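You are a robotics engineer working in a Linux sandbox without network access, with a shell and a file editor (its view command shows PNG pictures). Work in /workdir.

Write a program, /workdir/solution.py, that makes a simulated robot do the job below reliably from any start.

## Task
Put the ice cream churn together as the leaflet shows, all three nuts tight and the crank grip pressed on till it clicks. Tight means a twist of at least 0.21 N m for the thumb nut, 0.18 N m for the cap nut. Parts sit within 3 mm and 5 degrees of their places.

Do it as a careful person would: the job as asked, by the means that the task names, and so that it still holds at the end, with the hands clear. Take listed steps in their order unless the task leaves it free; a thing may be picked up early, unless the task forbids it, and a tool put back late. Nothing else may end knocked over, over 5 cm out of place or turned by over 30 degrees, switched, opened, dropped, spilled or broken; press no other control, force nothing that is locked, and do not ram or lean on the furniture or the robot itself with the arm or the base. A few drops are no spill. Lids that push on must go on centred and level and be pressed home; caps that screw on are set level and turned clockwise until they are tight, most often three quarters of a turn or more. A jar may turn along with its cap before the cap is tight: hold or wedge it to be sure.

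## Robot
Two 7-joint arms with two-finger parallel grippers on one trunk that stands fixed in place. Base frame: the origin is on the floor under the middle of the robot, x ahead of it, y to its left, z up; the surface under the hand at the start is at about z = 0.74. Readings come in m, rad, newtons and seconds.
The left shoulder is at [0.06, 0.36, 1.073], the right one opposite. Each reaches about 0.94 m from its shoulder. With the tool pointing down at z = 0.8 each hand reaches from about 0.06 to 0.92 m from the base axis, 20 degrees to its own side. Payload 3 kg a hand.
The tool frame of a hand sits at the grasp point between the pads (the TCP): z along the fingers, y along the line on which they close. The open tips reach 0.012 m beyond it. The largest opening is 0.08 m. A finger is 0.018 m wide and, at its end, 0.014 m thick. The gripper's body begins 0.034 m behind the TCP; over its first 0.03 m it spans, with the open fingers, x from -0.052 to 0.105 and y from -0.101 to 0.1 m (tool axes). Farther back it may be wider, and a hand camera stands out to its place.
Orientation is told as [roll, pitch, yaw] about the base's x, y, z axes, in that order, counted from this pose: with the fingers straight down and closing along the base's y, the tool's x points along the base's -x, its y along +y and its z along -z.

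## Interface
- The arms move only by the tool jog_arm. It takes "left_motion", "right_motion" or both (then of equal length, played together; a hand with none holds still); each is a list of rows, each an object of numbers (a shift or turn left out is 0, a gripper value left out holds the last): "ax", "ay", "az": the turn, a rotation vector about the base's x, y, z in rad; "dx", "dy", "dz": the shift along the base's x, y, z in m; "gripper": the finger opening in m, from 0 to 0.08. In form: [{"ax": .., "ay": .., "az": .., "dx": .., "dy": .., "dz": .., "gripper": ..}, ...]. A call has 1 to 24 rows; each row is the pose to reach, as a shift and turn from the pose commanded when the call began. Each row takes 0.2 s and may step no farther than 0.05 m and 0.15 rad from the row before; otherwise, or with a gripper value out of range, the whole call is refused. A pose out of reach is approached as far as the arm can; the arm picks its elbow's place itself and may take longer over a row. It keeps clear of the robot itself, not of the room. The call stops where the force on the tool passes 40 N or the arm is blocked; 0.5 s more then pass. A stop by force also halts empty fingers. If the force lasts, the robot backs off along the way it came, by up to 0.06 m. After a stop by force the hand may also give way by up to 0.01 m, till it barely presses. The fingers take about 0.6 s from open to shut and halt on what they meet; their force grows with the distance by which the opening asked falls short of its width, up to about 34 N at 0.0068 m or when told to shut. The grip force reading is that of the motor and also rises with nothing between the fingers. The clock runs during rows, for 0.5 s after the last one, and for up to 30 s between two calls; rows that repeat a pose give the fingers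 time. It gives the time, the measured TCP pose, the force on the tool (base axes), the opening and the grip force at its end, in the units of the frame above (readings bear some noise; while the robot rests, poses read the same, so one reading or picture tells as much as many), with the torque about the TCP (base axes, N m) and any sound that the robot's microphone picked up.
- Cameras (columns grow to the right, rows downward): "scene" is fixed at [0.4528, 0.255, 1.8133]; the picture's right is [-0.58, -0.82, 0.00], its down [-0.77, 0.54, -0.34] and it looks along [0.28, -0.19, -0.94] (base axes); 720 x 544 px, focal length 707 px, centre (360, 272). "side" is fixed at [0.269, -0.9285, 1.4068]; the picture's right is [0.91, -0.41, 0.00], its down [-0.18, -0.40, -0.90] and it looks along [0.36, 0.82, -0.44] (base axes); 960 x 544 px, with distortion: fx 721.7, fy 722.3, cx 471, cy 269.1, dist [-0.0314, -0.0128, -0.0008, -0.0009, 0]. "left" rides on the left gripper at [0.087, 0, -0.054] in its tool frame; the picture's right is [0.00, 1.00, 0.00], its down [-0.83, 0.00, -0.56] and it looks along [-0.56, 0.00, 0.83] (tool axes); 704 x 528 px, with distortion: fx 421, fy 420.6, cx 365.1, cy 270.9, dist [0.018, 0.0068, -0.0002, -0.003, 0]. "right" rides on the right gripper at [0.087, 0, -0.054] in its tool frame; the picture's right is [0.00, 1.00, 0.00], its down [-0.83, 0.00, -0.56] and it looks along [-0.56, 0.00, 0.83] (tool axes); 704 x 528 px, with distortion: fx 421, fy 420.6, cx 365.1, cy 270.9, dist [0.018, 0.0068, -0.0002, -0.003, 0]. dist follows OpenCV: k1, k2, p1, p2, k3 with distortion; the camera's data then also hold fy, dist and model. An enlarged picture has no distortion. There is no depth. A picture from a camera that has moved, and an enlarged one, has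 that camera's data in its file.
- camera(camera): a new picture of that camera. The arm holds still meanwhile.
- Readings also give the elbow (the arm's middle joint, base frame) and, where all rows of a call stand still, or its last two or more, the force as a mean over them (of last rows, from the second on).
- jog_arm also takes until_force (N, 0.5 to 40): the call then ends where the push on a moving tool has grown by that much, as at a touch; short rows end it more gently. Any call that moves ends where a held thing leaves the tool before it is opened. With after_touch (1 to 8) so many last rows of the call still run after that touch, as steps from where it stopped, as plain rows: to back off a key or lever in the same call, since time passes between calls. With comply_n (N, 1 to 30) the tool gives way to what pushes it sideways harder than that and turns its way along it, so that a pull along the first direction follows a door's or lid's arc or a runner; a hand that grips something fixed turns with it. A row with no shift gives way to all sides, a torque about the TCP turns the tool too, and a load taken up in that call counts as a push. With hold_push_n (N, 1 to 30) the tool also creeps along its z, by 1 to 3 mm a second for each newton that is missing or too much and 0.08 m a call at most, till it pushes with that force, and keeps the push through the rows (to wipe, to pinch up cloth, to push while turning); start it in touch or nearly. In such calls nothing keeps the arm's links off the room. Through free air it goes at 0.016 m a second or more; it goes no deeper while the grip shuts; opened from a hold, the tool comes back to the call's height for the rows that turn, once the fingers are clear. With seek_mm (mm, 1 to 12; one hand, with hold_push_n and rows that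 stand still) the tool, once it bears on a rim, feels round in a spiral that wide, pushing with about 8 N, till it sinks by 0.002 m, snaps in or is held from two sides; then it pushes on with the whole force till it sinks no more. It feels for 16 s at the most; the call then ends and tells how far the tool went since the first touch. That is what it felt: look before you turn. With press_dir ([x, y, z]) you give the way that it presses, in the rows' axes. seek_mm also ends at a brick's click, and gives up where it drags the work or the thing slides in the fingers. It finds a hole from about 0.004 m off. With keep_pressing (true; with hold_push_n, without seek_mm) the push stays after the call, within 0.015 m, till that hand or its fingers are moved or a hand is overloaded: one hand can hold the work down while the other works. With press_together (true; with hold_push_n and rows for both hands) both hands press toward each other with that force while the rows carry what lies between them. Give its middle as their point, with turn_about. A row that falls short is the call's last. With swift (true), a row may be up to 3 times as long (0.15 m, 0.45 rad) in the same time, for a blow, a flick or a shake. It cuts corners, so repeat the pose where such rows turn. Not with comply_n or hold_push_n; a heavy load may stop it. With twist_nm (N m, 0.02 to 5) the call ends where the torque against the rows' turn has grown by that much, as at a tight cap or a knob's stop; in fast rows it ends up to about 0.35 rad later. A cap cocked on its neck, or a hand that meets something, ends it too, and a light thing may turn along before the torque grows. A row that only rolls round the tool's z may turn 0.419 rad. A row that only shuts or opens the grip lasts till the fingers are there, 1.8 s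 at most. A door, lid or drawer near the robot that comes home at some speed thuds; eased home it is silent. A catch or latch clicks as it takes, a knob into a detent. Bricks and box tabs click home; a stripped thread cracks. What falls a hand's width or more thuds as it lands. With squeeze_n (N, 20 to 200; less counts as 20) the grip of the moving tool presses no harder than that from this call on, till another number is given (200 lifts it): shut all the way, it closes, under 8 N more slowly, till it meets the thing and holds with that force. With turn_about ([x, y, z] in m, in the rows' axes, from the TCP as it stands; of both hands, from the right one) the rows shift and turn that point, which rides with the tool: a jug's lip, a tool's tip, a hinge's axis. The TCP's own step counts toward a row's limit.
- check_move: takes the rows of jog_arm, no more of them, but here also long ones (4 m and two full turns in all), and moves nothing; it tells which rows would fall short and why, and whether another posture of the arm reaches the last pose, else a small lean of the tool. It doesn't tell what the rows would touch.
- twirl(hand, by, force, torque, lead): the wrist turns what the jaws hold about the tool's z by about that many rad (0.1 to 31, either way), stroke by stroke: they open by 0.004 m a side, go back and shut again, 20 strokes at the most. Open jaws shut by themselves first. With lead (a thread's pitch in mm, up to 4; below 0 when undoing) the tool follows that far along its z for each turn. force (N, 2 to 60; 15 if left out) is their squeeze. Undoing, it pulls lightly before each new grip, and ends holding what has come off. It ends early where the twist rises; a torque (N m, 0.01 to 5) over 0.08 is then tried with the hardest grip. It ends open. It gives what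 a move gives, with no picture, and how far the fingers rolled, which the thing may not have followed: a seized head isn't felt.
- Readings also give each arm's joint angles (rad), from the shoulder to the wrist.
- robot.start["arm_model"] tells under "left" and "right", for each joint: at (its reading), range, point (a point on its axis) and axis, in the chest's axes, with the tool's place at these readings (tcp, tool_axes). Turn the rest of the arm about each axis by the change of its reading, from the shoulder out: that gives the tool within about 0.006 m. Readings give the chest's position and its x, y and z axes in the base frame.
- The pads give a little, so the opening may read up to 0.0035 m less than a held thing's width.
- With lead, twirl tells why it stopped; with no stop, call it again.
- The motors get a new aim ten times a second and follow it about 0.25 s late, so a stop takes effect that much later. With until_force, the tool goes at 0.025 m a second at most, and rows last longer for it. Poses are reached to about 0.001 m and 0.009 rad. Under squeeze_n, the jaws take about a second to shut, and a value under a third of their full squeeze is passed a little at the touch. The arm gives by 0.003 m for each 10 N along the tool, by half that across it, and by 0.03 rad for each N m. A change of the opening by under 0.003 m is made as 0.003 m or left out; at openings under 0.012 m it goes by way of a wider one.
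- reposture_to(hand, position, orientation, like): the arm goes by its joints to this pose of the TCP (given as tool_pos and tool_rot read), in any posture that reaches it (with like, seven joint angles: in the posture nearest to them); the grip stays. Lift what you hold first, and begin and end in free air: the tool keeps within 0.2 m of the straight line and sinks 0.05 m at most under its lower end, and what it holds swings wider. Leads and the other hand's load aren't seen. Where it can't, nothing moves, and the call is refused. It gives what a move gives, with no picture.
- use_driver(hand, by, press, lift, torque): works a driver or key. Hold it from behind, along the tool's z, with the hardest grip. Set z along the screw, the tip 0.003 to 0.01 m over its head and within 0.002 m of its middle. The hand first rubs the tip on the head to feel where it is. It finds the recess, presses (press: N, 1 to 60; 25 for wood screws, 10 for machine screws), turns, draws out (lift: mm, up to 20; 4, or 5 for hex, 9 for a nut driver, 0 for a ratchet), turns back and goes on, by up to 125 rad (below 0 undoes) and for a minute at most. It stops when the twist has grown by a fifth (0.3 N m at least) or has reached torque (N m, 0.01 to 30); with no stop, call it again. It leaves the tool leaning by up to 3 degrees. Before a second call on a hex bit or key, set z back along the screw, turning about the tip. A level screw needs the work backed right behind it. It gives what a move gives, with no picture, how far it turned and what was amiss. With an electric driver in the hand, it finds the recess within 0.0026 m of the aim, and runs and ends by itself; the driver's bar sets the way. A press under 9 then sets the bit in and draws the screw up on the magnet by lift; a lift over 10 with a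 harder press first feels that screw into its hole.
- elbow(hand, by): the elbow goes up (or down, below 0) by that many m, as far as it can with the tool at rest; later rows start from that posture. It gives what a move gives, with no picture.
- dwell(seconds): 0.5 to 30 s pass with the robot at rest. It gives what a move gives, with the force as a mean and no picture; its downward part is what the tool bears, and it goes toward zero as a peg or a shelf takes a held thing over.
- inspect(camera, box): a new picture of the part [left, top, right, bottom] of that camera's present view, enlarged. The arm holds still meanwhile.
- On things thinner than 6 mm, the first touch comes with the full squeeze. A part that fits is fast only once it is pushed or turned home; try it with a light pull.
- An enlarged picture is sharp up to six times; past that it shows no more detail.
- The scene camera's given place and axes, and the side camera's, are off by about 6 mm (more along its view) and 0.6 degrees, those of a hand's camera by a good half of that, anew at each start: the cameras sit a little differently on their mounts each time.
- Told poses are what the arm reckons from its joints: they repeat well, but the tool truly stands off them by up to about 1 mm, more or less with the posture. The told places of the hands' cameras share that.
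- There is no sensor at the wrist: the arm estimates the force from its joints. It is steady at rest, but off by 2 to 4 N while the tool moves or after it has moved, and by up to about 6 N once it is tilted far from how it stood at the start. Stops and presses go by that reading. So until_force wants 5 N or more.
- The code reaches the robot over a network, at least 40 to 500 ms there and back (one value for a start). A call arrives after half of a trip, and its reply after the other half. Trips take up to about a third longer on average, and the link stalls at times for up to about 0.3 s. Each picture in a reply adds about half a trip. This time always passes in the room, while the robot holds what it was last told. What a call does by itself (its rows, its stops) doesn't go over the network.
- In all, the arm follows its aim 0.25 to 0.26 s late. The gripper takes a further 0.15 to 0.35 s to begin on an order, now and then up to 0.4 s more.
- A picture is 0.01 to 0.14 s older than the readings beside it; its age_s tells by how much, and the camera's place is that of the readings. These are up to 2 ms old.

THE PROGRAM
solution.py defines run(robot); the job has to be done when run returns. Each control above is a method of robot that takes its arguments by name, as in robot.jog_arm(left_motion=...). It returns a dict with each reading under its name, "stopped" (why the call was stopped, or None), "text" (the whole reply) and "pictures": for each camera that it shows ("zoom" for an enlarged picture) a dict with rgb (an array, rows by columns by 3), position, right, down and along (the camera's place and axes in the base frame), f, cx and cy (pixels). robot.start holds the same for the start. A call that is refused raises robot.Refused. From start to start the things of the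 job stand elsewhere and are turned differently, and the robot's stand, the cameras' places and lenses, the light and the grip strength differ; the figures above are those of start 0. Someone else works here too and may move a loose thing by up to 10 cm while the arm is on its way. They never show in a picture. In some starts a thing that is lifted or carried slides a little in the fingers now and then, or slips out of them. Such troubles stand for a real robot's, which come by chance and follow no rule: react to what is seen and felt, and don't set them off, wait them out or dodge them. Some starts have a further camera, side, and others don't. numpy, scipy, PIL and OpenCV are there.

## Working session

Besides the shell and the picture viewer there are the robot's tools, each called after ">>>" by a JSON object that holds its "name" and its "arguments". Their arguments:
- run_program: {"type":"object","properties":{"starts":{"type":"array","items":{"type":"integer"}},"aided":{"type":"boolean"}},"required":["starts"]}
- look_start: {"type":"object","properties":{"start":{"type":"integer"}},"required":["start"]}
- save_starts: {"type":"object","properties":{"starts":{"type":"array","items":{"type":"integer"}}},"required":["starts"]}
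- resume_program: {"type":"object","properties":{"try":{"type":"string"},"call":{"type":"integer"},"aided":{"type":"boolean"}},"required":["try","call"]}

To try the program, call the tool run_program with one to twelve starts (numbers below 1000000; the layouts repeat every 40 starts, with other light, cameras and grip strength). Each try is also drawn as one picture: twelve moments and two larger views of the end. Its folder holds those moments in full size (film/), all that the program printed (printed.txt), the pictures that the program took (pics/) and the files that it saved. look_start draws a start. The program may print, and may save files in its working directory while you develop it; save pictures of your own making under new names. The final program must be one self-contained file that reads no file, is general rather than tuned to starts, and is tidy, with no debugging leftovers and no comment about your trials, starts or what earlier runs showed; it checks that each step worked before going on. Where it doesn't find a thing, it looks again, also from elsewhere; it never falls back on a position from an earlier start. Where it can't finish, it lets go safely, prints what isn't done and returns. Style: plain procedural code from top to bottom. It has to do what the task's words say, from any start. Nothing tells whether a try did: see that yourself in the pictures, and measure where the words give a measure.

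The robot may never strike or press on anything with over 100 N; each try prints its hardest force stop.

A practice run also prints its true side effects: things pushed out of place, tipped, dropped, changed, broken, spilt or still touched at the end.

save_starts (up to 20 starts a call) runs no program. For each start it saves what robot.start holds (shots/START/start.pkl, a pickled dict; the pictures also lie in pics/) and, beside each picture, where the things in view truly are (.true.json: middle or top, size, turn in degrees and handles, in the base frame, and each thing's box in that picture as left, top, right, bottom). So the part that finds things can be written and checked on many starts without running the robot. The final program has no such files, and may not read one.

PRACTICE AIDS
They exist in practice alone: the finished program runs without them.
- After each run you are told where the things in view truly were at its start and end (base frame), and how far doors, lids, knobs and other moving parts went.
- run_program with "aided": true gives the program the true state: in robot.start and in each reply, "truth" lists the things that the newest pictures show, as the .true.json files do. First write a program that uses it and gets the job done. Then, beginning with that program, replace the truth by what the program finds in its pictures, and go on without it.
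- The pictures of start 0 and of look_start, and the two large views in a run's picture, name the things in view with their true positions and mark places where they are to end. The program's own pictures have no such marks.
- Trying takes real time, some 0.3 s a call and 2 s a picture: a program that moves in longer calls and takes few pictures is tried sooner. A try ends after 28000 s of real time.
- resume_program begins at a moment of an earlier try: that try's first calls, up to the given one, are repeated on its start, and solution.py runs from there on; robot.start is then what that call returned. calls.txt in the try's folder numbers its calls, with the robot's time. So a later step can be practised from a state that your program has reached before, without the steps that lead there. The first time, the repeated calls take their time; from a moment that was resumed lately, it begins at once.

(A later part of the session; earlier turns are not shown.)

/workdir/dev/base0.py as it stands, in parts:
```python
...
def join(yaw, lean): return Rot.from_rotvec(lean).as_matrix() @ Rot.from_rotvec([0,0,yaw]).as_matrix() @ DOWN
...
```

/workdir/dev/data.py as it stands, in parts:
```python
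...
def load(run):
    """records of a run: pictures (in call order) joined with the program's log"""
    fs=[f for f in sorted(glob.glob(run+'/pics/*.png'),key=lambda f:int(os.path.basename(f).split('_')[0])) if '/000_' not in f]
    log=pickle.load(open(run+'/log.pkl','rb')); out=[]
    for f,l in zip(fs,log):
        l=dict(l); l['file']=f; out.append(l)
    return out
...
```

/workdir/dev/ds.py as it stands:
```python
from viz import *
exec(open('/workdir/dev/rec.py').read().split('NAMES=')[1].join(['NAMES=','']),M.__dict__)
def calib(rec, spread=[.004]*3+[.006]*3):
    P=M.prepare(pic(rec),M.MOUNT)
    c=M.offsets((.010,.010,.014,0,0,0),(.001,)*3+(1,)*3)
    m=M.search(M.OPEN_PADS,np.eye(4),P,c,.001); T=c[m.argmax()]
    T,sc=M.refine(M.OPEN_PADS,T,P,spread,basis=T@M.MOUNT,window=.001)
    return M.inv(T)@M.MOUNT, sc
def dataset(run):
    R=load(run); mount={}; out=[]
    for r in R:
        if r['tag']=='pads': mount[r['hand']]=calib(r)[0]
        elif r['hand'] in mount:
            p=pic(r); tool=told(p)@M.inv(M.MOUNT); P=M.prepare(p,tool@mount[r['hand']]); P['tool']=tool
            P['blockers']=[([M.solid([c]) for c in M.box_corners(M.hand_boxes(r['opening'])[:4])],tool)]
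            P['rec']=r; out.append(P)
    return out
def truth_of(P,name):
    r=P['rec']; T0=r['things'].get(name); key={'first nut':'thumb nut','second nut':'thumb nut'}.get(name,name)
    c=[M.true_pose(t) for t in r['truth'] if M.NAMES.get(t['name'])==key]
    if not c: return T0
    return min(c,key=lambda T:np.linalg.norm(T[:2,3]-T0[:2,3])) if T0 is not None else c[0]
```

```bash
cd /workdir; cat dev/data.py dev/mont.py dev/pr dev/test_find.py; ls pics | head -50; cat solution.py | tail -60
```

```text
import glob, json, pickle, cv2, numpy as np, os
def load(run):
    """records of a run: pictures (in call order) joined with the program's log"""
    fs=[f for f in sorted(glob.glob(run+'/pics/*.png'),key=lambda f:int(os.path.basename(f).split('_')[0])) if '/000_' not in f]
    log=pickle.load(open(run+'/log.pkl','rb')); out=[]
    for f,l in zip(fs,log):
        l=dict(l); l['file']=f; out.append(l)
    return out
def pic(rec):
    d=json.load(open(rec['file'][:-4]+'.json')); d['rgb']=cv2.imread(rec['file'])[:,:,::-1].copy(); return d
def sheet(ims, cols, w, name='/workdir/pics/m.png', tags=None):
    out=[]; h=max(int(im.shape[0]*w/im.shape[1]) for im in ims)
    for i,im in enumerate(ims):
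        s=w/im.shape[1]; im=cv2.resize(im,(w,int(im.shape[0]*s)),interpolation=cv2.INTER_AREA)
        c=np.zeros((h,w,3),np.uint8); c[:im.shape[0]]=im if im.ndim==3 else im[...,None]
        if tags: cv2.putText(c,str(tags[i]),(4,16),0,0.5,(0,255,255),1)
        out.append(c)
    while len(out)%cols: out.append(np.zeros_like(out[0]))
    cv2.imwrite(name,np.vstack([np.hstack(out[i:i+cols]) for i in range(0,len(out),cols)])[:,:,::-1])
import sys, cv2, glob, numpy as np, os
# usage: mont.py run(or 'last') cols width ids...
run=sys.argv[1]
run=sorted(glob.glob('/workdir/runs/*'))[-1] if run=='last' else glob.glob('/workdir/runs/'+run+'*')[0]
cols=int(sys.argv[2]); w=int(sys.argv[3]); ims=[]
ids=sys.argv[4:]
fs=[]
if not ids: fs=[f for f in sorted(glob.glob(run+'/pics/*.png')) if '/000_' not in f]
for i in ids:
    if '-' in i and i.replace('-','').isdigit():
        a,b=map(int,i.split('-')); fs+=[f for f in sorted(glob.glob(run+'/pics/*.png')) if a<=int(os.path.basename(f).split('_')[0])<=b]
    elif i.isdigit(): fs+=sorted(glob.glob(run+'/pics/%03d_*.png'%int(i)))
    else: fs+=sorted(glob.glob(run+'/'+i))
for f in fs:
    im=cv2.imread(f); h=int(w*0.75); s=min(w/im.shape[1],h/im.shape[0])
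    im=cv2.resize(im,None,fx=s,fy=s,interpolation=cv2.INTER_AREA); c=np.zeros((h,w,3),np.uint8); c[:im.shape[0],:im.shape[1]]=im[:h,:w]
    cv2.putText(c,os.path.basename(f)[:-4],(4,16),0,0.5,(255,255,0),1); ims.append(c)
while len(ims)%cols: ims.append(np.zeros_like(ims[0]))
cv2.imwrite('/workdir/pics/m.png',np.vstack([np.hstack(ims[i:i+cols]) for i in range(0,len(ims),cols)]))
print(run,len(fs))
#!/bin/bash
if [ -z "$1" ] || [ "$1" = last ]; then d=$(ls -d /workdir/runs/* | tail -1); else d=$(ls -d /workdir/runs/$1* | head -1); fi
echo $d; grep -v '^ *$' $d/printed.txt | cut -c1-${2:-330}
import sys,time; sys.path.insert(0,'dev')
from ds import *
import pickle
SV=pickle.load(open('/workdir/dev/sv.pkl','rb'))
for s in map(int,sys.argv[1:]):
    L,tr=SV[s]; M.things.clear(); PP=[]
    for k in (3,1,0):
        p,tool,mount=L[k]; P=M.prepare(p,tool@mount); P['blockers']=[([M.solid([c]) for c in M.box_corners(M.hand_boxes(.08)[:4])],tool)]; PP.append(P)
    out=[]; t0=time.time()
    for n in M.LOOKS:
        F=[M.find(n,P) for P in PP]; txt=''
        for T,sc in F:
            if T is None: txt+=' -'; continue
            c=[tr[k] for k in (['first nut','second nut'] if 't nut' in n or 'd nut' in n else [n])]
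            e=min(np.linalg.norm(T[:2,3]-a[:2,3]) for a in c)*1000
            txt+=' %.2f%s'%(sc,'' if e<3 else '(%d)'%e)
        T,sc=max(F,key=lambda f:f[1])
        if T is not None: M.things[n]=T
        out.append(n.split()[0][:4]+txt)
    print(s,'%.0fs'%(time.time()-t0),' | '.join(out),flush=True)
m.png
m0.png
m10.png
m2.png
def park(hand):
    target = hand_pose(0.47, SIGN[hand] * 0.42, 1.03)
    if norm(tool(hand) - target) > 0.05:
        travel(hand, target)



# ---- dev recorder
import pickle as _pk, traceback as _tb
LOG=[]
_send=send
def send(control, **a):
    r=_send(control, **a)
    if r.get('pictures') and control in ('inspect','camera'):
        h=a['camera']; rd=state['readings']
        LOG.append(dict(tag=state.get('tag'),hand=h,truth=r.get('truth'),opening=rd.get(h+'_opening'),mount=state.get('mount',{}).get(h),
                        things={k:v.copy() for k,v in things.items()},held=dict(state.get('held',{})),time=rd['time'],call=state.get('calls',0)+1))
    state['calls']=state.get('calls',0)+1
    if r.get('stopped') and 'as much as was asked' not in r['stopped']: print('  [stop]',state['calls'],r['stopped'])
    for l in r['text'].split('\n'):
        if 'out of reach' in l or 'heard' in l: print('  [text]',state['calls'],l[:160])
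    return r
NAMES={'churn tub':'tub','churn canister':'canister','dasher':'dasher','canister lid':'lid','churn bridge':'bridge','churn crank':'crank','thumb nut':'thumb nut','cap nut':'cap nut','crank grip':'grip','dasher stand':'stand'}
def true_pose(t):
    T=upright(t['centre'][0],t['centre'][1],t['foot_top_z'][0],np.radians(t['yaw']))
    return T@frame((-.026,0,0)) if NAMES[t['name']]=='crank' else T
def true_things(truth):
    out={}
    for t in truth:
        n=NAMES.get(t['name'])
        if n=='thumb nut': n='second nut' if 'first nut' in out else 'first nut'
        if n: out[n]=true_pose(t)
    return out
def zoom(hand, point, size):
    cam=tool(hand)@MOUNT; q=apply(inv(cam),point); u,v=np.array([365.1,270.9])+421*q[:2]/q[2]
    w=min(max(59,421*size/q[2]/2),352); h=w*.75; u=np.clip(u,w,704-w); v=np.clip(v,h,528-h)
    return send('inspect',camera=hand,box=[int(u-w),int(v-h),int(u+w),int(v+h)])
def run(robot):
    state.update(robot=robot,readings=robot.start,held={},back=.93)
    try:
        things.update(true_things(robot.start['truth']))
        move('right',hand_pose(.58,-.14,1.06)); move('left',hand_pose(.56,.36,1.10))
        for h in ('left','right'):
            state['tag']='pads'; send('inspect',camera=h,box=[60,300,670,528])
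        things.update(true_things(send('camera',camera='scene')['truth']))
        for hand,names in (('left',['canister','dasher','lid','tub']),('right',['bridge','crank','first nut','second nut','cap nut','grip'])):
            park(OTHER[hand])
            for name in names:
                if name not in things: continue
                P=things[name]; cl=SHAPES[name]['cloud']; top=cl[:,2].max(); size=np.ptp(cl,axis=0).max()
                for rel,pitch in ((0,-.25),(-1.6,0),(3.0,.3)):
                    for up in (.045,.07,.1,.13,.16):
                        T=hand_pose(P[0,3],P[1,3],P[2,3]+top+up+(.06 if size>.15 else 0),heading(hand,P)+SIGN[hand]*rel,pitch)
                        T=within_reach(hand,T)
                        if clearance(T,hand_boxes(.08),obstacles())>.015: break
                    travel(hand,T,.08); state['tag']=name
                    zoom(hand,apply(P,cl.mean(0)),size*1.7)
        park('right')
    finally:
        _pk.dump(LOG,open('log.pkl','wb'))
```

View /workdir/start0/pics/000_scene.png

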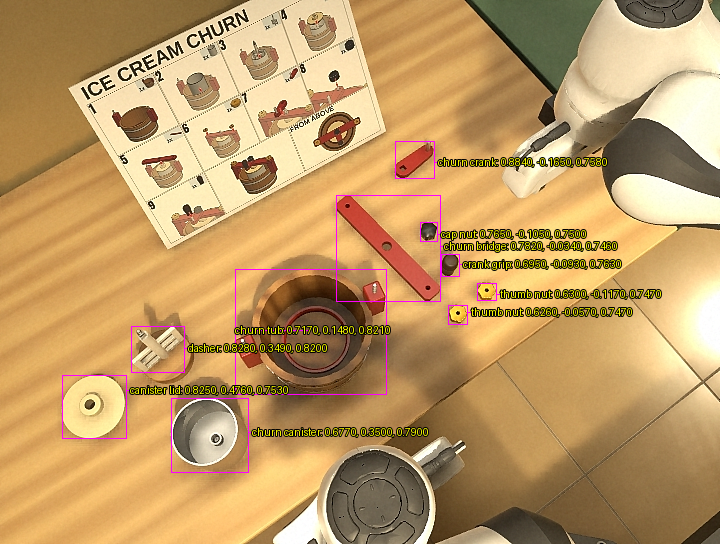

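```bash
cd /workdir; cat dev/base0.py; ls shots | tr '\n' ' '; cat shots/0/pics/*scene*.true.json | head -c 1200
```

```text
import numpy as np, pickle, time
from scipy.spatial.transform import Rotation as Rot
DOWN = np.diag([-1.0, 1.0, -1.0])
S = {}
def pose(hand):
    r = S['r']
    return np.array(r[hand+'_tool_pos'], float), Rot.from_euler('xyz', r[hand+'_tool_rot']).as_matrix() @ DOWN
def ori(yaw=0, pitch=0, roll=0):
    return Rot.from_euler('xyz', [roll, pitch, yaw]).as_matrix() @ DOWN
def call(name, **kw):
    r = getattr(S['robot'], name)(**kw)
    if 'left_tool_pos' in r: S['r'] = r
    return r
def move(hand, p, R=None, grip=None, step=0.04, **kw):
    p0, R0 = pose(hand)
    if R is None: R = R0
    d = np.asarray(p, float) - p0
    w = Rot.from_matrix(R @ R0.T).as_rotvec()
    n = max(1, int(np.ceil(max(np.linalg.norm(d)/step, np.linalg.norm(w)/0.14))))
    for a in range(0, n, 24):
        rows = []
        for i in range(1, min(24, n-a)+1):
            row = dict(zip(('dx','dy','dz','ax','ay','az'), map(float, np.r_[d, w]*i/n)))
            if grip is not None: row['gripper'] = grip
            rows.append(row)
        r = call('jog_arm', **{hand+'_motion': rows}, **kw)
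        if r['stopped']: print('stopped', r['stopped']); break
    return r
def truth(name):
    return [t for t in S['robot'].start['truth'] if t['name']==name]
def project(pic, P):
    P = np.atleast_2d(P) - np.array(pic['position'])
    z = P @ np.array(pic['along']); x = P @ np.array(pic['right'])/z; y = P @ np.array(pic['down'])/z
    return np.c_[pic['cx']+pic['f']*x, pic['cy']+pic['f']*y]
def zoom(hand, P, size):
    p, R = pose(hand)
    pic = dict(position=p+R@[0.087,0,-0.054], right=R@[0,1,0], down=R@[-0.8261,0,-0.5635], along=R@[-0.5635,0,0.8261], f=421, cx=365.1, cy=270.9)
    u, v = project(pic, P)[0]
    w = max(58, 421*size/np.linalg.norm(P-pic['position'])/2); h = w*0.75
    u = np.clip(u, w, 704-w); v = np.clip(v, h, 528-h)
    return call('inspect', camera=hand, box=[int(u-w), int(v-h), int(u+w), int(v+h)])
def look(hand, P, dist, yaw=0, pitch=0):
    R = ori(yaw, pitch)
    cam = np.asarray(P) - dist*(R@[-0.5635,0,0.8261])
    return move(hand, cam - R@[0.087,0,-0.054], R)
def now(name, i=0, cam='side'):
    r = call('camera', camera=cam)
    T = [t for t in r['truth'] if t['name']==name]
    if not T:
        r = call('camera', camera='scene'); T = [t for t in r['truth'] if t['name']==name]
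    for t in T: print('   truth', t['name'], t['centre'], 'yaw', t['yaw'], 'tilt', t['tilt'], t['foot_top_z'])
    return T[i] if T else None
def rep(tag, hand, r=None):
    r = r or S['r']
    extra = [l for l in r['text'].split('\n') if not any(l.startswith(k) for k in ('time','left_','right_','chest','left joints','right joints'))]
    print(tag, 't', r['time'], r[hand+'_tool_pos'], r[hand+'_tool_rot'], 'F', r[hand+'_wrist_force'], 'T', r[hand+'_wrist_torque'], 'op', r[hand+'_opening'], r[hand+'_gripper_force'], extra)
def grip(hand, g, n=1, **kw):
    return call('jog_arm', **{hand+'_motion':[dict(gripper=g)]*n}, **kw)
def go(hand, p, R=None, **kw):
    move(hand, p, R, **kw)
    kw.pop('step',None)
    return move(hand, p, R, **kw)
def side(P, size, cam='side'):
    pic = S['robot'].start['pictures'][cam] if 'pics0' not in S else S['pics0'][cam]
    u, v = project(pic, P)[0]
    H, W = pic['rgb'].shape[:2] if 'rgb' in pic else (544, 960)
    w = pic['f']*size/np.linalg.norm(P-np.array(pic['position']))/2; h = w*H/W
    return call('inspect', camera=cam, box=[int(u-w), int(v-h), int(u+w), int(v+h)])
V = lambda *a: np.array(a, float)
def reach(hand, p, R):
    sh = V(0.06, 0.36 if hand=='left' else -0.36, 1.073)
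    d = p - 0.207*R[:,2] - sh
    a = d@R[:,2]
    return np.hypot(a, np.linalg.norm(d - a*R[:,2]) - 0.088)
def where(name, i=0):
    T = now(name, i, 'side')
    return np.array(T['centre']), np.radians(T['yaw'])
def rep(tag, hand, r=None):
    r = r or S['r']
    extra = [l[:260] for l in r['text'].split('\n') if not any(l.startswith(k) for k in ('time','left_','right_','chest','left joints','right joints','stops so','stopped in row'))]
    print(tag, 't', r['time'], r[hand+'_tool_pos'], r[hand+'_tool_rot'], 'F', r[hand+'_wrist_force'], 'T', r[hand+'_wrist_torque'], 'op', r[hand+'_opening'], 'STOP' if r['stopped'] else '', extra or '')
def move(hand, p, R=None, grip=None, step=0.04, **kw):
    p0, R0 = pose(hand)
    if R is None: R = R0
    d = np.asarray(p, float) - p0
    w = Rot.from_matrix(R @ R0.T).as_rotvec()
    n = max(1, int(np.ceil(max(np.linalg.norm(d)/step, np.linalg.norm(w)/0.14))))
    for a in range(0, n, 24):
        rows = []
        for i in range(1, min(24, n-a)+1):
            row = dict(zip(('dx','dy','dz','ax','ay','az'), map(float, np.r_[d, w]*i/n)))
            if grip is not None: row['gripper'] = grip
            rows.append(row)
        r = call('jog_arm', **{hand+'_motion': rows}, **kw)
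        if r['stopped']:
            if 'as much as was asked' not in r['stopped']: print('stopped', r['stopped'])
            break
    return r
def look_truth(name, near=None):
    T=[]
    for cam in ('side','scene','left','right'):
        T = [t for t in call('camera', camera=cam)['truth'] if t['name']==name]
        if near is not None: T=[t for t in T if np.linalg.norm(np.array(t['centre'][:2])-near[:2])<0.11]
        if T: break
    if near is not None: T.sort(key=lambda t: np.linalg.norm(np.array(t['centre'][:2])-near[:2]))
    return np.array(T[0]['centre']), np.radians(T[0]['yaw'])
def pick(hand, name, z, R, off=0, op=0.05, near=None, high=0.97):
    c,y=look_truth(name,near)
    go(hand, V(*c[:2],high)+off-V(0.03,0,0), R, grip=op)
    go(hand, V(*c[:2],z+0.06)+off, R)
    c2,y=look_truth(name,c)
    if np.linalg.norm(c2-c)>0.003:
        print('MOVED', name, c, c2); move(hand, V(*c[:2],high)+off, R); return pick(hand,name,z,R,off,op,c2,high)
    move(hand, V(*c[:2],z)+off, R, until_force=10, step=0.01); move(hand, V(*c[:2],z)+off, R, until_force=10)
    grip(hand,0); rep('grip '+name,hand)
    move(hand, V(*c[:2],z+0.05)+off, R); move(hand, V(*c[:2],high)+off-V(0.03,0,0), R)
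def press(hand, n, rows=8, **kw):
    r=call('jog_arm', **{hand+'_motion':[dict(dz=0.0)]*rows}, hold_push_n=n, **kw); rep('press %g'%n,hand); return r
def split(R):
    z = R[:,2]; ax = np.cross([0,0,-1.0], z); s = np.linalg.norm(ax)
    lean = ax/s*np.arctan2(s, -z[2]) if s>1e-9 else np.zeros(3)
    Y = Rot.from_rotvec(-lean).as_matrix() @ R @ DOWN
    return np.arctan2(Y[1,0], Y[0,0]), lean
def join(yaw, lean): return Rot.from_rotvec(lean).as_matrix() @ Rot.from_rotvec([0,0,yaw]).as_matrix() @ DOWN
def near(a, b): return b + (a-b+np.pi)%(2*np.pi) - np.pi
def heading(hand, p): return np.arctan2(p[1]-(0.36 if hand=='left' else -0.36), p[0]-0.06)
def move(hand, p, R=None, grip=None, step=0.04, **kw):
    p0, R0 = pose(hand); sg = 1 if hand=='left' else -1
    if R is None: R = R0
    p = np.asarray(p, float)
    y0, l0 = split(R0); y1, l1 = split(R)
    y0 = near(y0, heading(hand,p0)+sg*S['r'][hand+'_joint angles'][6]); y1 = near(y1, heading(hand,p)-sg*0.785)
    n = max(1, int(np.ceil(max(np.linalg.norm(p-p0)/step, (abs(y1-y0)+np.linalg.norm(l1-l0))/0.14))))
    P = [(p0+(p-p0)*i/n, join(y0+(y1-y0)*i/n, l0+(l1-l0)*i/n)) for i in range(n+1)]
    for a in range(0, n, 20):
        rows = []
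        for q, Q in P[a+1:a+21]:
            row = dict(zip(('dx','dy','dz','ax','ay','az'), map(float, np.r_[q-P[a][0], Rot.from_matrix(Q@P[a][1].T).as_rotvec()])))
            if grip is not None: row['gripper'] = grip
            rows.append(row)
        r = call('jog_arm', **{hand+'_motion': rows}, **kw)
        if 'out of reach' in r['text']: print([l for l in r['text'].split('\n') if 'out of reach' in l])
        if r['stopped']:
            if 'as much as was asked' not in r['stopped']: print('stopped', r['stopped'])
            break
    return r
def line(hand, p, R, grip=None, step=0.04, **kw):
    p0,R0=pose(hand); w=Rot.from_matrix(R@R0.T).as_rotvec(); n=max(1,int(np.ceil(max(np.linalg.norm(p-p0)/step,np.linalg.norm(w)/0.14))))
    rows=[dict(zip(('dx','dy','dz','ax','ay','az'),map(float,np.r_[p-p0,w]*(i+1)/n))) for i in range(n)]
    if grip is not None:
        for r in rows: r['gripper']=grip
    return call('jog_arm',**{hand+'_motion':rows},**kw)
0 1 10 11 12 13 14 15 16 17 18 19 2 20 21 22 23 3 4 5 6 7 8 9 {"time_s": 0.0, "things": [{"name": "churn tub", "centre": [0.717, 0.148, 0.821], "size": [0.216, 0.172, 0.162], "yaw": -101.0, "tilt": 0, "foot_top_z": [0.74, 0.902], "box": [235, 269, 386, 394]}, {"name": "churn canister", "centre": [0.677, 0.35, 0.79], "size": [0.09, 0.09, 0.1], "yaw": -85.0, "tilt": 0, "foot_top_z": [0.74, 0.84], "box": [171, 398, 248, 472]}, {"name": "dasher", "centre": [0.828, 0.349, 0.82], "size": [0.076, 0.014, 0.153], "yaw": -81.0, "tilt": 0, "foot_top_z": [0.744, 0.897], "box": [131, 326, 184, 372]}, {"name": "canister lid", "centre": [0.825, 0.476, 0.753], "size": [0.094, 0.094, 0.025], "yaw": -75.0, "tilt": 0, "foot_top_z": [0.74, 0.765], "box": [62, 375, 126, 438]}, {"name": "churn bridge", "centre": [0.782, -0.034, 0.746],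 "size": [0.224, 0.032, 0.012], "yaw": 7.0, "tilt": 0, "foot_top_z": [0.74, 0.752], "box": [336, 195, 440, 301]}, {"name": "churn crank", "centre": [0.884, -0.165, 0.758], "size": [0.08, 0.028, 0.037], "yaw": -85.0, "tilt": 0, "foot_top_z": [0.74, 0.777], "box": [395, 141, 434, 178]}, {"name": "thumb nut", "centre": [0.63, -0.117, 0.747], "size": [0.028, 0.028, 0.015], "yaw": -95.0, "tilt": 0, "foot_top_z": [0.74, 0.755], "box": [477
```

```bash
cd /workdir; cat dev/kin.py | head -80; for r in 012 014 016; do dev/pr $r 220 | head -30; done
```

```text
import pickle, numpy as np
from scipy.spatial.transform import Rotation as Rot
from scipy.optimize import least_squares
DOWN = np.diag([-1.0, 1.0, -1.0])
st=pickle.load(open('/workdir/shots/12/start.pkl','rb')); AM=st['arm_model']
def fk(hand,q):
    m=AM[hand]; R=np.eye(3); t=np.array([0,0,1.073]); pts=[]
    for p,a,d in zip(np.array(m['point']),np.array(m['axis']),np.array(q)-m['at']):
        pts.append(R@p+t); Q=Rot.from_rotvec(a/np.linalg.norm(a)*d).as_matrix(); t=t+R@(p-Q@p); R=R@Q
    return R@m['tcp']+t, R@np.array(m['tool_axes']).T, np.array(pts)
def ik(hand,p,R,q0):
    lo,hi=np.array(AM[hand]['range']).T
    def f(q):
        a,A,_=fk(hand,q); return np.r_[(a-p)*10,Rot.from_matrix(A@R.T).as_rotvec()*2,0.003*(q-q0)]
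    s=least_squares(f,np.clip(q0,lo+1e-3,hi-1e-3),bounds=(lo,hi)); return s.x,np.linalg.norm(s.fun[:6]),np.minimum(s.x-lo,hi-s.x).min()
def ori(yaw=0,pitch=0,roll=0): return Rot.from_euler('xyz',[roll,pitch,yaw]).as_matrix()@DOWN
if __name__=='__main__':
    np.set_printoptions(precision=2,suppress=True,linewidth=200)
    print(fk('right',[1.454,1.717,-1.185,0.937,2.457,-0.579,-0.908])[0].round(4).tolist())
    rng=np.random.default_rng(0); lo,hi=np.array(AM['right']['range']).T
    for psi in (0,20):
        a=np.radians(psi); p=np.array([0.735-0.06*np.cos(a),0.16-0.06*np.sin(a),0.89]); R=ori(a,-np.pi/2-0.05); sol=[]
        for k in range(120):
            q,e,m=ik('right',p,R,rng.uniform(lo,hi))
            if e<2e-3 and m>0.2 and all(np.abs(q-s[0]).max()>0.6 for s in sol): sol.append((q,m))
        print('psi',psi)
        for q,m in sorted(sol,key=lambda s:s[0][0]):
            P=fk('right',q)[2]
            if P[3][2]>0.9: print('  ',q,round(m,2),'elbow',P[3],'wrist',P[5])
/workdir/runs/012_start12
Traceback (most recent call last):
  File "solution.py", line 150, in run
    d,dy=look_truth('dasher'); c,cy=look_truth('churn crank'); u=V(np.cos(cy),np.sin(cy),0)
         ~~~~~~~~~~^^^^^^^^^^
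  File "solution.py", line 106, in look_truth
    return np.array(T[0]['centre']), np.radians(T[0]['yaw'])
                    ~^^^
IndexError: list index out of range
/workdir/runs/014_start12
   truth churn crank [0.708, 0.152, 0.905] yaw -160.0 tilt 8 [0.881, 0.93]
repost t 498.6 [0.5598, -0.1002, 1.0297] [3.02, -1.541, -2.676] F [-1.1, 0.3, -2.5] T [0.0, -0.26, -0.27] op 0.0452  
[2.152, 1.014, -1.517, 2.519, -2.852, 0.78, -2.311] [-0.0199, -0.088, 1.236]
far t 500.6 [0.5934, 0.1109, 0.8898] [3.044, -1.539, -2.693] F [-2.8, -1.6, -1.9] T [-0.12, -0.05, 0.01] op 0.0362  
[1.861, 1.311, -1.159, 1.859, -2.232, 0.552, -2.686] [0.0428, -0.038, 1.1218]
fork t 505.9 [0.6769, 0.1411, 0.8895] [-2.833, -1.545, -3.1] F [-2.6, -0.9, -3.4] T [0.03, -0.24, -0.18] op 0.0362  
[1.59, 1.375, -1.14, 1.51, -2.217, 0.468, -2.779]
twirl t 571.7 [0.734, 0.1622, 0.9205] [-0.01, 0.004, 2.204] F [0.1, -0.2, -1.4] T [-0.09, 0.0, 0.03] op 0.0418  ['fingers rolled: 20.42', 'strokes: 7']
   right t 571.7 [0.6772, 0.1413, 0.8906] [-2.836, -1.543, -3.095] F [-2.0, 1.6, -2.1] T [0.0, -0.07, -0.29] op 0.0362  ['fingers rolled: 20.42', 'strokes: 7']
   truth cap nut [0.733, 0.161, 0.914] yaw -146.0 tilt 0 [0.903, 0.925]
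   truth churn crank [0.706, 0.155, 0.906] yaw -168.0 tilt 8 [0.882, 0.929]
twirl t 634.0 [0.7336, 0.1621, 0.9171] [-0.007, 0.005, 2.194] F [-1.2, 0.3, 0.7] T [0.0, -0.09, 0.04] op 0.0418  ['fingers rolled: 15.708', 'strokes: 6']
   right t 634.0 [0.6774, 0.1412, 0.8905] [-2.835, -1.543, -3.096] F [-2.0, 0.3, -3.2] T [0.08, -0.3, -0.24] op 0.0362  ['fingers rolled: 15.708', 'strokes: 6']
   truth cap nut [0.733, 0.161, 0.912] yaw 38.0 tilt 1 [0.901, 0.922]
   truth churn crank [0.708, 0.156, 0.908] yaw -168.0 tilt 1 [0.888, 0.927]
twirl t 678.5 [0.7339, 0.1616, 0.9167] [0.007, 0.002, -0.695] F [-1.0, -0.3, -0.4] T [0.05, -0.07, 0.08] op 0.042 STOP ['fingers rolled: 3.595', 'strokes: 5', 'stopped: the twist at the wrist rose to the torque asked for
   right t 678.5 [0.6774, 0.1412, 0.8905] [-2.835, -1.543, -3.096] F [-0.6, 1.8, -3.4] T [0.05, -0.15, -0.36] op 0.0362 STOP ['fingers rolled: 3.595', 'strokes: 5', 'stopped: the twist at the wrist rose to the torque ask
   truth cap nut [0.734, 0.161, 0.911] yaw -109.0 tilt 1 [0.901, 0.922]
   truth churn crank [0.708, 0.155, 0.908] yaw -168.0 tilt 1 [0.889, 0.927]
/workdir/runs/016_start12
repost t 687.4 [0.5601, -0.3001, 1.0298] [0.0, 0.0, -0.002] F [-0.1, 0.8, -1.7] T [0.0, -0.19, -0.1] op 0.0362  
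[0.157, -0.084, -0.037, 2.279, -0.003, 0.946, 0.124]
   truth churn crank [0.708, 0.158, 0.908] yaw -173.0 tilt 1 [0.889, 0.927]
   truth churn crank [0.708, 0.158, 0.908] yaw -173.0 tilt 1 [0.889, 0.927]
grip crank grip t 704.6 [0.6992, -0.1849, 0.7767] [0.003, 0.005, -0.007] F [0.5, 0.5, -1.6] T [-0.03, -0.03, 0.04] op 0.0241  
set t 713.4 [0.6202, -0.0405, 0.7768] [0.003, 0.0, 0.0] F [-0.3, 0.4, -0.5] T [-0.04, -0.05, 0.05] op 0.0241 STOP 
grip crank grip t 731.2 [0.6203, -0.0407, 0.7768] [-0.007, 0.002, 0.006] F [-0.5, -0.7, -0.5] T [0.0, -0.03, 0.05] op 0.0238  
   truth crank grip [0.679, 0.153, 0.961] yaw -112.0 tilt 0 [0.938, 0.984]
down t 744.1 [0.6798, 0.1542, 0.9384] [0.0, 0.004, -0.003] F [-0.6, -0.7, 0.7] T [-0.03, -0.08, 0.04] op 0.0238 STOP 
   truth crank grip [0.68, 0.154, 0.925] yaw -113.0 tilt 0 [0.902, 0.948]
   truth churn crank [0.708, 0.157, 0.908] yaw -173.0 tilt 1 [0.889, 0.927]
press 6 t 746.9 [0.6798, 0.1537, 0.9381] [-0.002, 0.002, -0.003] F [-2.1, -0.7, 5.6] T [-0.02, -0.08, 0.04] op 0.0238  
   truth crank grip [0.68, 0.153, 0.924] yaw -113.0 tilt 0 [0.901, 0.947]
   truth churn crank [0.708, 0.157, 0.908] yaw -172.0 tilt 1 [0.889, 0.927]
press 10 t 749.5 [0.6805, 0.1537, 0.9381] [-0.002, 0.002, -0.003] F [-4.2, -0.8, 11.1] T [-0.02, -0.02, 0.1] op 0.0238  
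   truth crank grip [0.68, 0.153, 0.924] yaw -113.0 tilt 0 [0.901, 0.947]
   truth churn crank [0.709, 0.157, 0.908] yaw -172.0 tilt 1 [0.889, 0.927]
press 15 t 752.2 [0.6801, 0.1536, 0.9377] [-0.004, 0.0, -0.004] F [-3.7, -0.8, 14.2] T [-0.04, 0.04, 0.04] op 0.0238  
   truth crank grip [0.68, 0.153, 0.924] yaw -113.0 tilt 0 [0.901, 0.947]
   truth churn crank [0.708, 0.157, 0.908] yaw -172.0 tilt 1 [0.889, 0.927]
press 20 t 754.8 [0.6805, 0.1528, 0.9364] [-0.003, -0.005, -0.004] F [-6.5, -0.4, 19.3] T [0.01, 0.01, 0.06] op 0.0238  ['heard: snap']
   truth crank grip [0.68, 0.152, 0.923] yaw -112.0 tilt 0 [0.9, 0.946]
   truth churn crank [0.709, 0.157, 0.908] yaw -171.0 tilt 1 [0.889, 0.927]
press 28 t 757.4 [0.6811, 0.1516, 0.9313] [-0.005, -0.009, -0.005] F [-5.5, -2.0, 27.9] T [0.19, 0.04, 0.1] op 0.0241  
   truth crank grip [0.68, 0.151, 0.923] yaw -109.0 tilt 1 [0.9, 0.946]
   truth churn crank [0.708, 0.156, 0.908] yaw -169.0 tilt 1 [0.888, 0.927]
pull t 758.9 [0.6812, 0.1524, 0.9316] [-0.005, -0.009, -0.005] F [-2.8, -2.7, 17.5] T [0.11, -0.13, -0.03] op 0.0241  
   truth crank grip [0.68, 0.152, 0.923] yaw -109.0 tilt 1 [0.9, 0.946]
   truth churn crank [0.709, 0.157, 0.908] yaw -169.0 tilt 1 [0.888, 0.927]
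```

```bash
cd /workdir; ls runs/002_start0 runs/002_start0/pics runs/016_start12 runs/016_start12/pics | tr '\n' ' '; python3 - <<'E'
import json,glob,numpy as np
rows=[]
for s in range(24):
    T={}
    for f in glob.glob(f'shots/{s}/pics/*.true.json'):
        for t in json.load(open(f))['things']:
            T.setdefault(t['name'],{})[tuple(t['centre'])]=t
    print(s,' | '.join('%s %s'%(n.replace('churn ','').replace('canister lid','lid')[:6],' '.join('%d,%d'%(c[0]*1000,c[1]*1000)+('/%d'%t['yaw'] if n in('churn tub','churn bridge','churn crank','dasher') else '') for c,t in T[n].items())) for n in ['churn tub','churn canister','dasher','canister lid','churn bridge','churn crank','thumb nut','cap nut','crank grip'] if n in T))
E
```

```text
runs/002_start0: calls.txt film film.png pics printed.txt solution.py  runs/002_start0/pics: 000_left.json 000_left.png 000_right.json 000_right.png 000_scene.json 000_scene.png 000_side.json 000_side.png 001_zoom.json 001_zoom.png 002_zoom.json 002_zoom.png 003_zoom.json 003_zoom.png 004_zoom.json 004_zoom.png 005_zoom.json 005_zoom.png 006_zoom.json 006_zoom.png 007_zoom.json 007_zoom.png 008_zoom.json 008_zoom.png 009_zoom.json 009_zoom.png 010_zoom.json 010_zoom.png 011_zoom.json 011_zoom.png 012_zoom.json 012_zoom.png  runs/016_start12: calls.txt film film.png pics printed.txt solution.py  runs/016_start12/pics: 370_zoom.json 370_zoom.png 371_side.json 371_side.png 377_side.json 377_side.png 379_side.json 379_side.png 382_side.json 382_side.png 387_side.json 387_side.png 401_side.json 401_side.png 406_side.json 406_side.png 412_left.json 412_left.png 413_side.json 413_side.png 414_side.json 414_side.png 419_side.json 419_side.png 420_left.json 420_left.png 421_zoom.json 421_zoom.png 423_side.json 423_side.png 424_side.json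 424_side.png 425_zoom.json 425_zoom.png 427_side.json 427_side.png 428_side.json 428_side.png 430_side.json 430_side.png 431_side.json 431_side.png 433_side.json 433_side.png 435_side.json 435_side.png 437_side.json 437_side.png 438_side.json 438_side.png 440_side.json 440_side.png 441_side.json 441_side.png 442_zoom.json 442_zoom.png 444_side.json 444_side.png 445_side.json 445_side.png 449_side.json 449_side.png 450_side.json 450_side.png 451_zoom.json 451_zoom.png 452_side.json 452_side.png 0 tub 717,148/-101 | canist 677,350 | dasher 828,349/-81 | lid 825,476 | bridge 782,-34/7 | crank 884,-165/-85 | thumb  630,-117 626,-57 | cap nu 765,-105 | crank  695,-93
1 tub 785,153/-96 | canist 610,302 | dasher 770,354/-107 | lid 839,510 | bridge 679,-14/-10 | crank 855,-95/-100 | thumb  628,-116 681,-150 | cap nu 733,-127 | crank  822,-208
2 tub 763,146/-92 | canist 612,369 | dasher 755,318/-98 | lid 756,498 | bridge 716,-14/-1 | crank 818,-101/-96 | thumb  578,-64 687,-139 | cap nu 754,-109 | crank  814,-204
3 tub 757,170/-89 | canist 615,374 | dasher 745,352/-97 | lid 770,502 | bridge 753,-41/-6 | crank 872,-132/-111 | thumb  735,23 628,-129 | cap nu 686,-127 | crank  689,-186
4 tub 787,162/-83 | canist 597,256 | dasher 858,353/-112 | lid 626,411 | bridge 841,-16/-11 | crank 846,-152/-97 | thumb  687,-30 676,-89 | cap nu 636,10 | crank  772,-208
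5 tub 787,154/-88 | canist 617,241 | dasher 792,333/-105 | lid 658,441 | bridge 698,-29/-2 | crank 855,-113/-102 | thumb  672,-99 598,-128 | cap nu 756,-147 | crank  766,-211
6 tub 715,146/-101 | canist 636,330 | dasher 829,337/-79 | lid 805,504 | bridge 711,-43/5 | crank 810,-157/-93 | thumb  628,-108 750,-231 | cap nu 730,-138 | crank  681,-158
7 tub 731,159/-95 | canist 623,358 | dasher 738,351/-82 | lid 802,481 | bridge 693,-28/5 | crank 888,-67/-111 | thumb  601,-85 660,-137 | cap nu 719,-104 | crank  851,-206
8 tub 766,131/-87 | canist 655,331 | dasher 834,325/-108 | lid 761,493 | bridge 676,-43/-3 | crank 883,-94/-95 | thumb  679,-114 604,-142 | cap nu 822,-81 | crank  662,-194
9 tub 772,148/-69 | canist 611,349 | dasher 752,365/-86 | lid 671,505 | bridge 758,-19/-2 | crank 838,-98/-81 | thumb  596,-17 676,-155 | cap nu 704,-78 | crank  724,-213
10 tub 765,136/-95 | canist 667,329 | dasher 835,324/-106 | lid 623,467 | bridge 702,-28/-7 | crank 878,-39/-87 | thumb  602,-91 663,-146 | cap nu 727,-101 | crank  827,-198
11 tub 795,133/-86 | canist 617,290 | dasher 813,342/-51 | lid 794,484 | bridge 731,-38/-2 | crank 826,-124/-96 | thumb  622,-114 641,-183 | cap nu 735,-106 | crank  692,-194
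12 tub 735,160/-87 | canist 624,347 | dasher 776,338/-102 | lid 754,470 | bridge 678,-51/-1 | crank 799,-174/-93 | thumb  607,-108 636,-196 | cap nu 711,-116 | crank  699,-185
13 tub 733,153/-92 | canist 635,350 | dasher 764,351/-103 | lid 735,508 | bridge 753,-2/1 | crank 784,-177/-86 | thumb  631,-70 576,-55 | cap nu 730,-65 | crank  840,-154
14 tub 749,157/-85 | canist 673,349 | dasher 848,374/-95 | lid 808,501 | bridge 738,-26/-13 | crank 795,-185/-78 | thumb  596,-123 688,-146 | cap nu 763,-106 | crank  609,-180
15 tub 710,166/-87 | canist 675,349 | dasher 840,364/-91 | lid 668,509 | bridge 678,-8/-10 | crank 811,-124/-62 | thumb  585,-110 610,-181 | cap nu 686,-119 | crank  699,-219
16 tub 772,144/-81 | canist 679,331 | dasher 796,335/-80 | lid 774,513 | bridge 706,-23/0 | crank 909,-122/-95 | thumb  617,-76 697,-226 | cap nu 807,-111 | crank  726,-146
17 tub 751,143/-90 | canist 620,322 | dasher 780,342/-109 | lid 698,481 | bridge 721,-21/8 | crank 796,-161/-76 | thumb  643,-97 618,-197 | cap nu 719,-122 | crank  741,-229
18 tub 757,139/-83 | canist 609,366 | dasher 787,352/-72 | lid 707,516 | bridge 697,-21/-6 | crank 880,-141/-110 | thumb  677,-95 599,-126 | cap nu 733,-120 | crank  784,-100
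19 tub 748,150/-72 | canist 678,351 | dasher 833,349/-85 | lid 673,509 | bridge 684,-27/-6 | crank 864,-60/-112 | thumb  612,-100 635,-171 | cap nu 661,-113 | crank  739,-206
20 tub 738,134/-79 | canist 635,331 | dasher 880,335/-95 | lid 824,462 | bridge 780,-41/-1 | crank 885,-125/-97 | thumb  569,-70 677,-208 | cap nu 646,-112 | crank  714,-150
21 tub 785,145/-78 | canist 606,312 | dasher 854,357/-87 | lid 707,508 | bridge 749,-29/10 | crank 858,-126/-128 | thumb  592,-64 671,-105 | cap nu 780,-130 | crank  691,-189
22 tub 727,142/-72 | canist 613,352 | dasher 788,364/-89 | lid 766,472 | bridge 732,-25/-1 | crank 913,-126/-122 | thumb  652,-92 603,-182 | cap nu 705,-112 | crank  716,-216
23 tub 794,142/-94 | canist 682,346 | dasher 804,321/-87 | lid 768,478 | bridge 708,-37/9 | crank 841,-146/-80 | thumb  588,-117 670,-123 | cap nu 791,-115 | crank  633,-190
```

```bash
cd /workdir; python3 dev/mont.py 002 2 700 1 2; cp pics/m.png pics/m0.png; python3 dev/mont.py 016 2 600 370 421 442 451
```

```text
/workdir/runs/002_start0 2
/workdir/runs/016_start12 4
```

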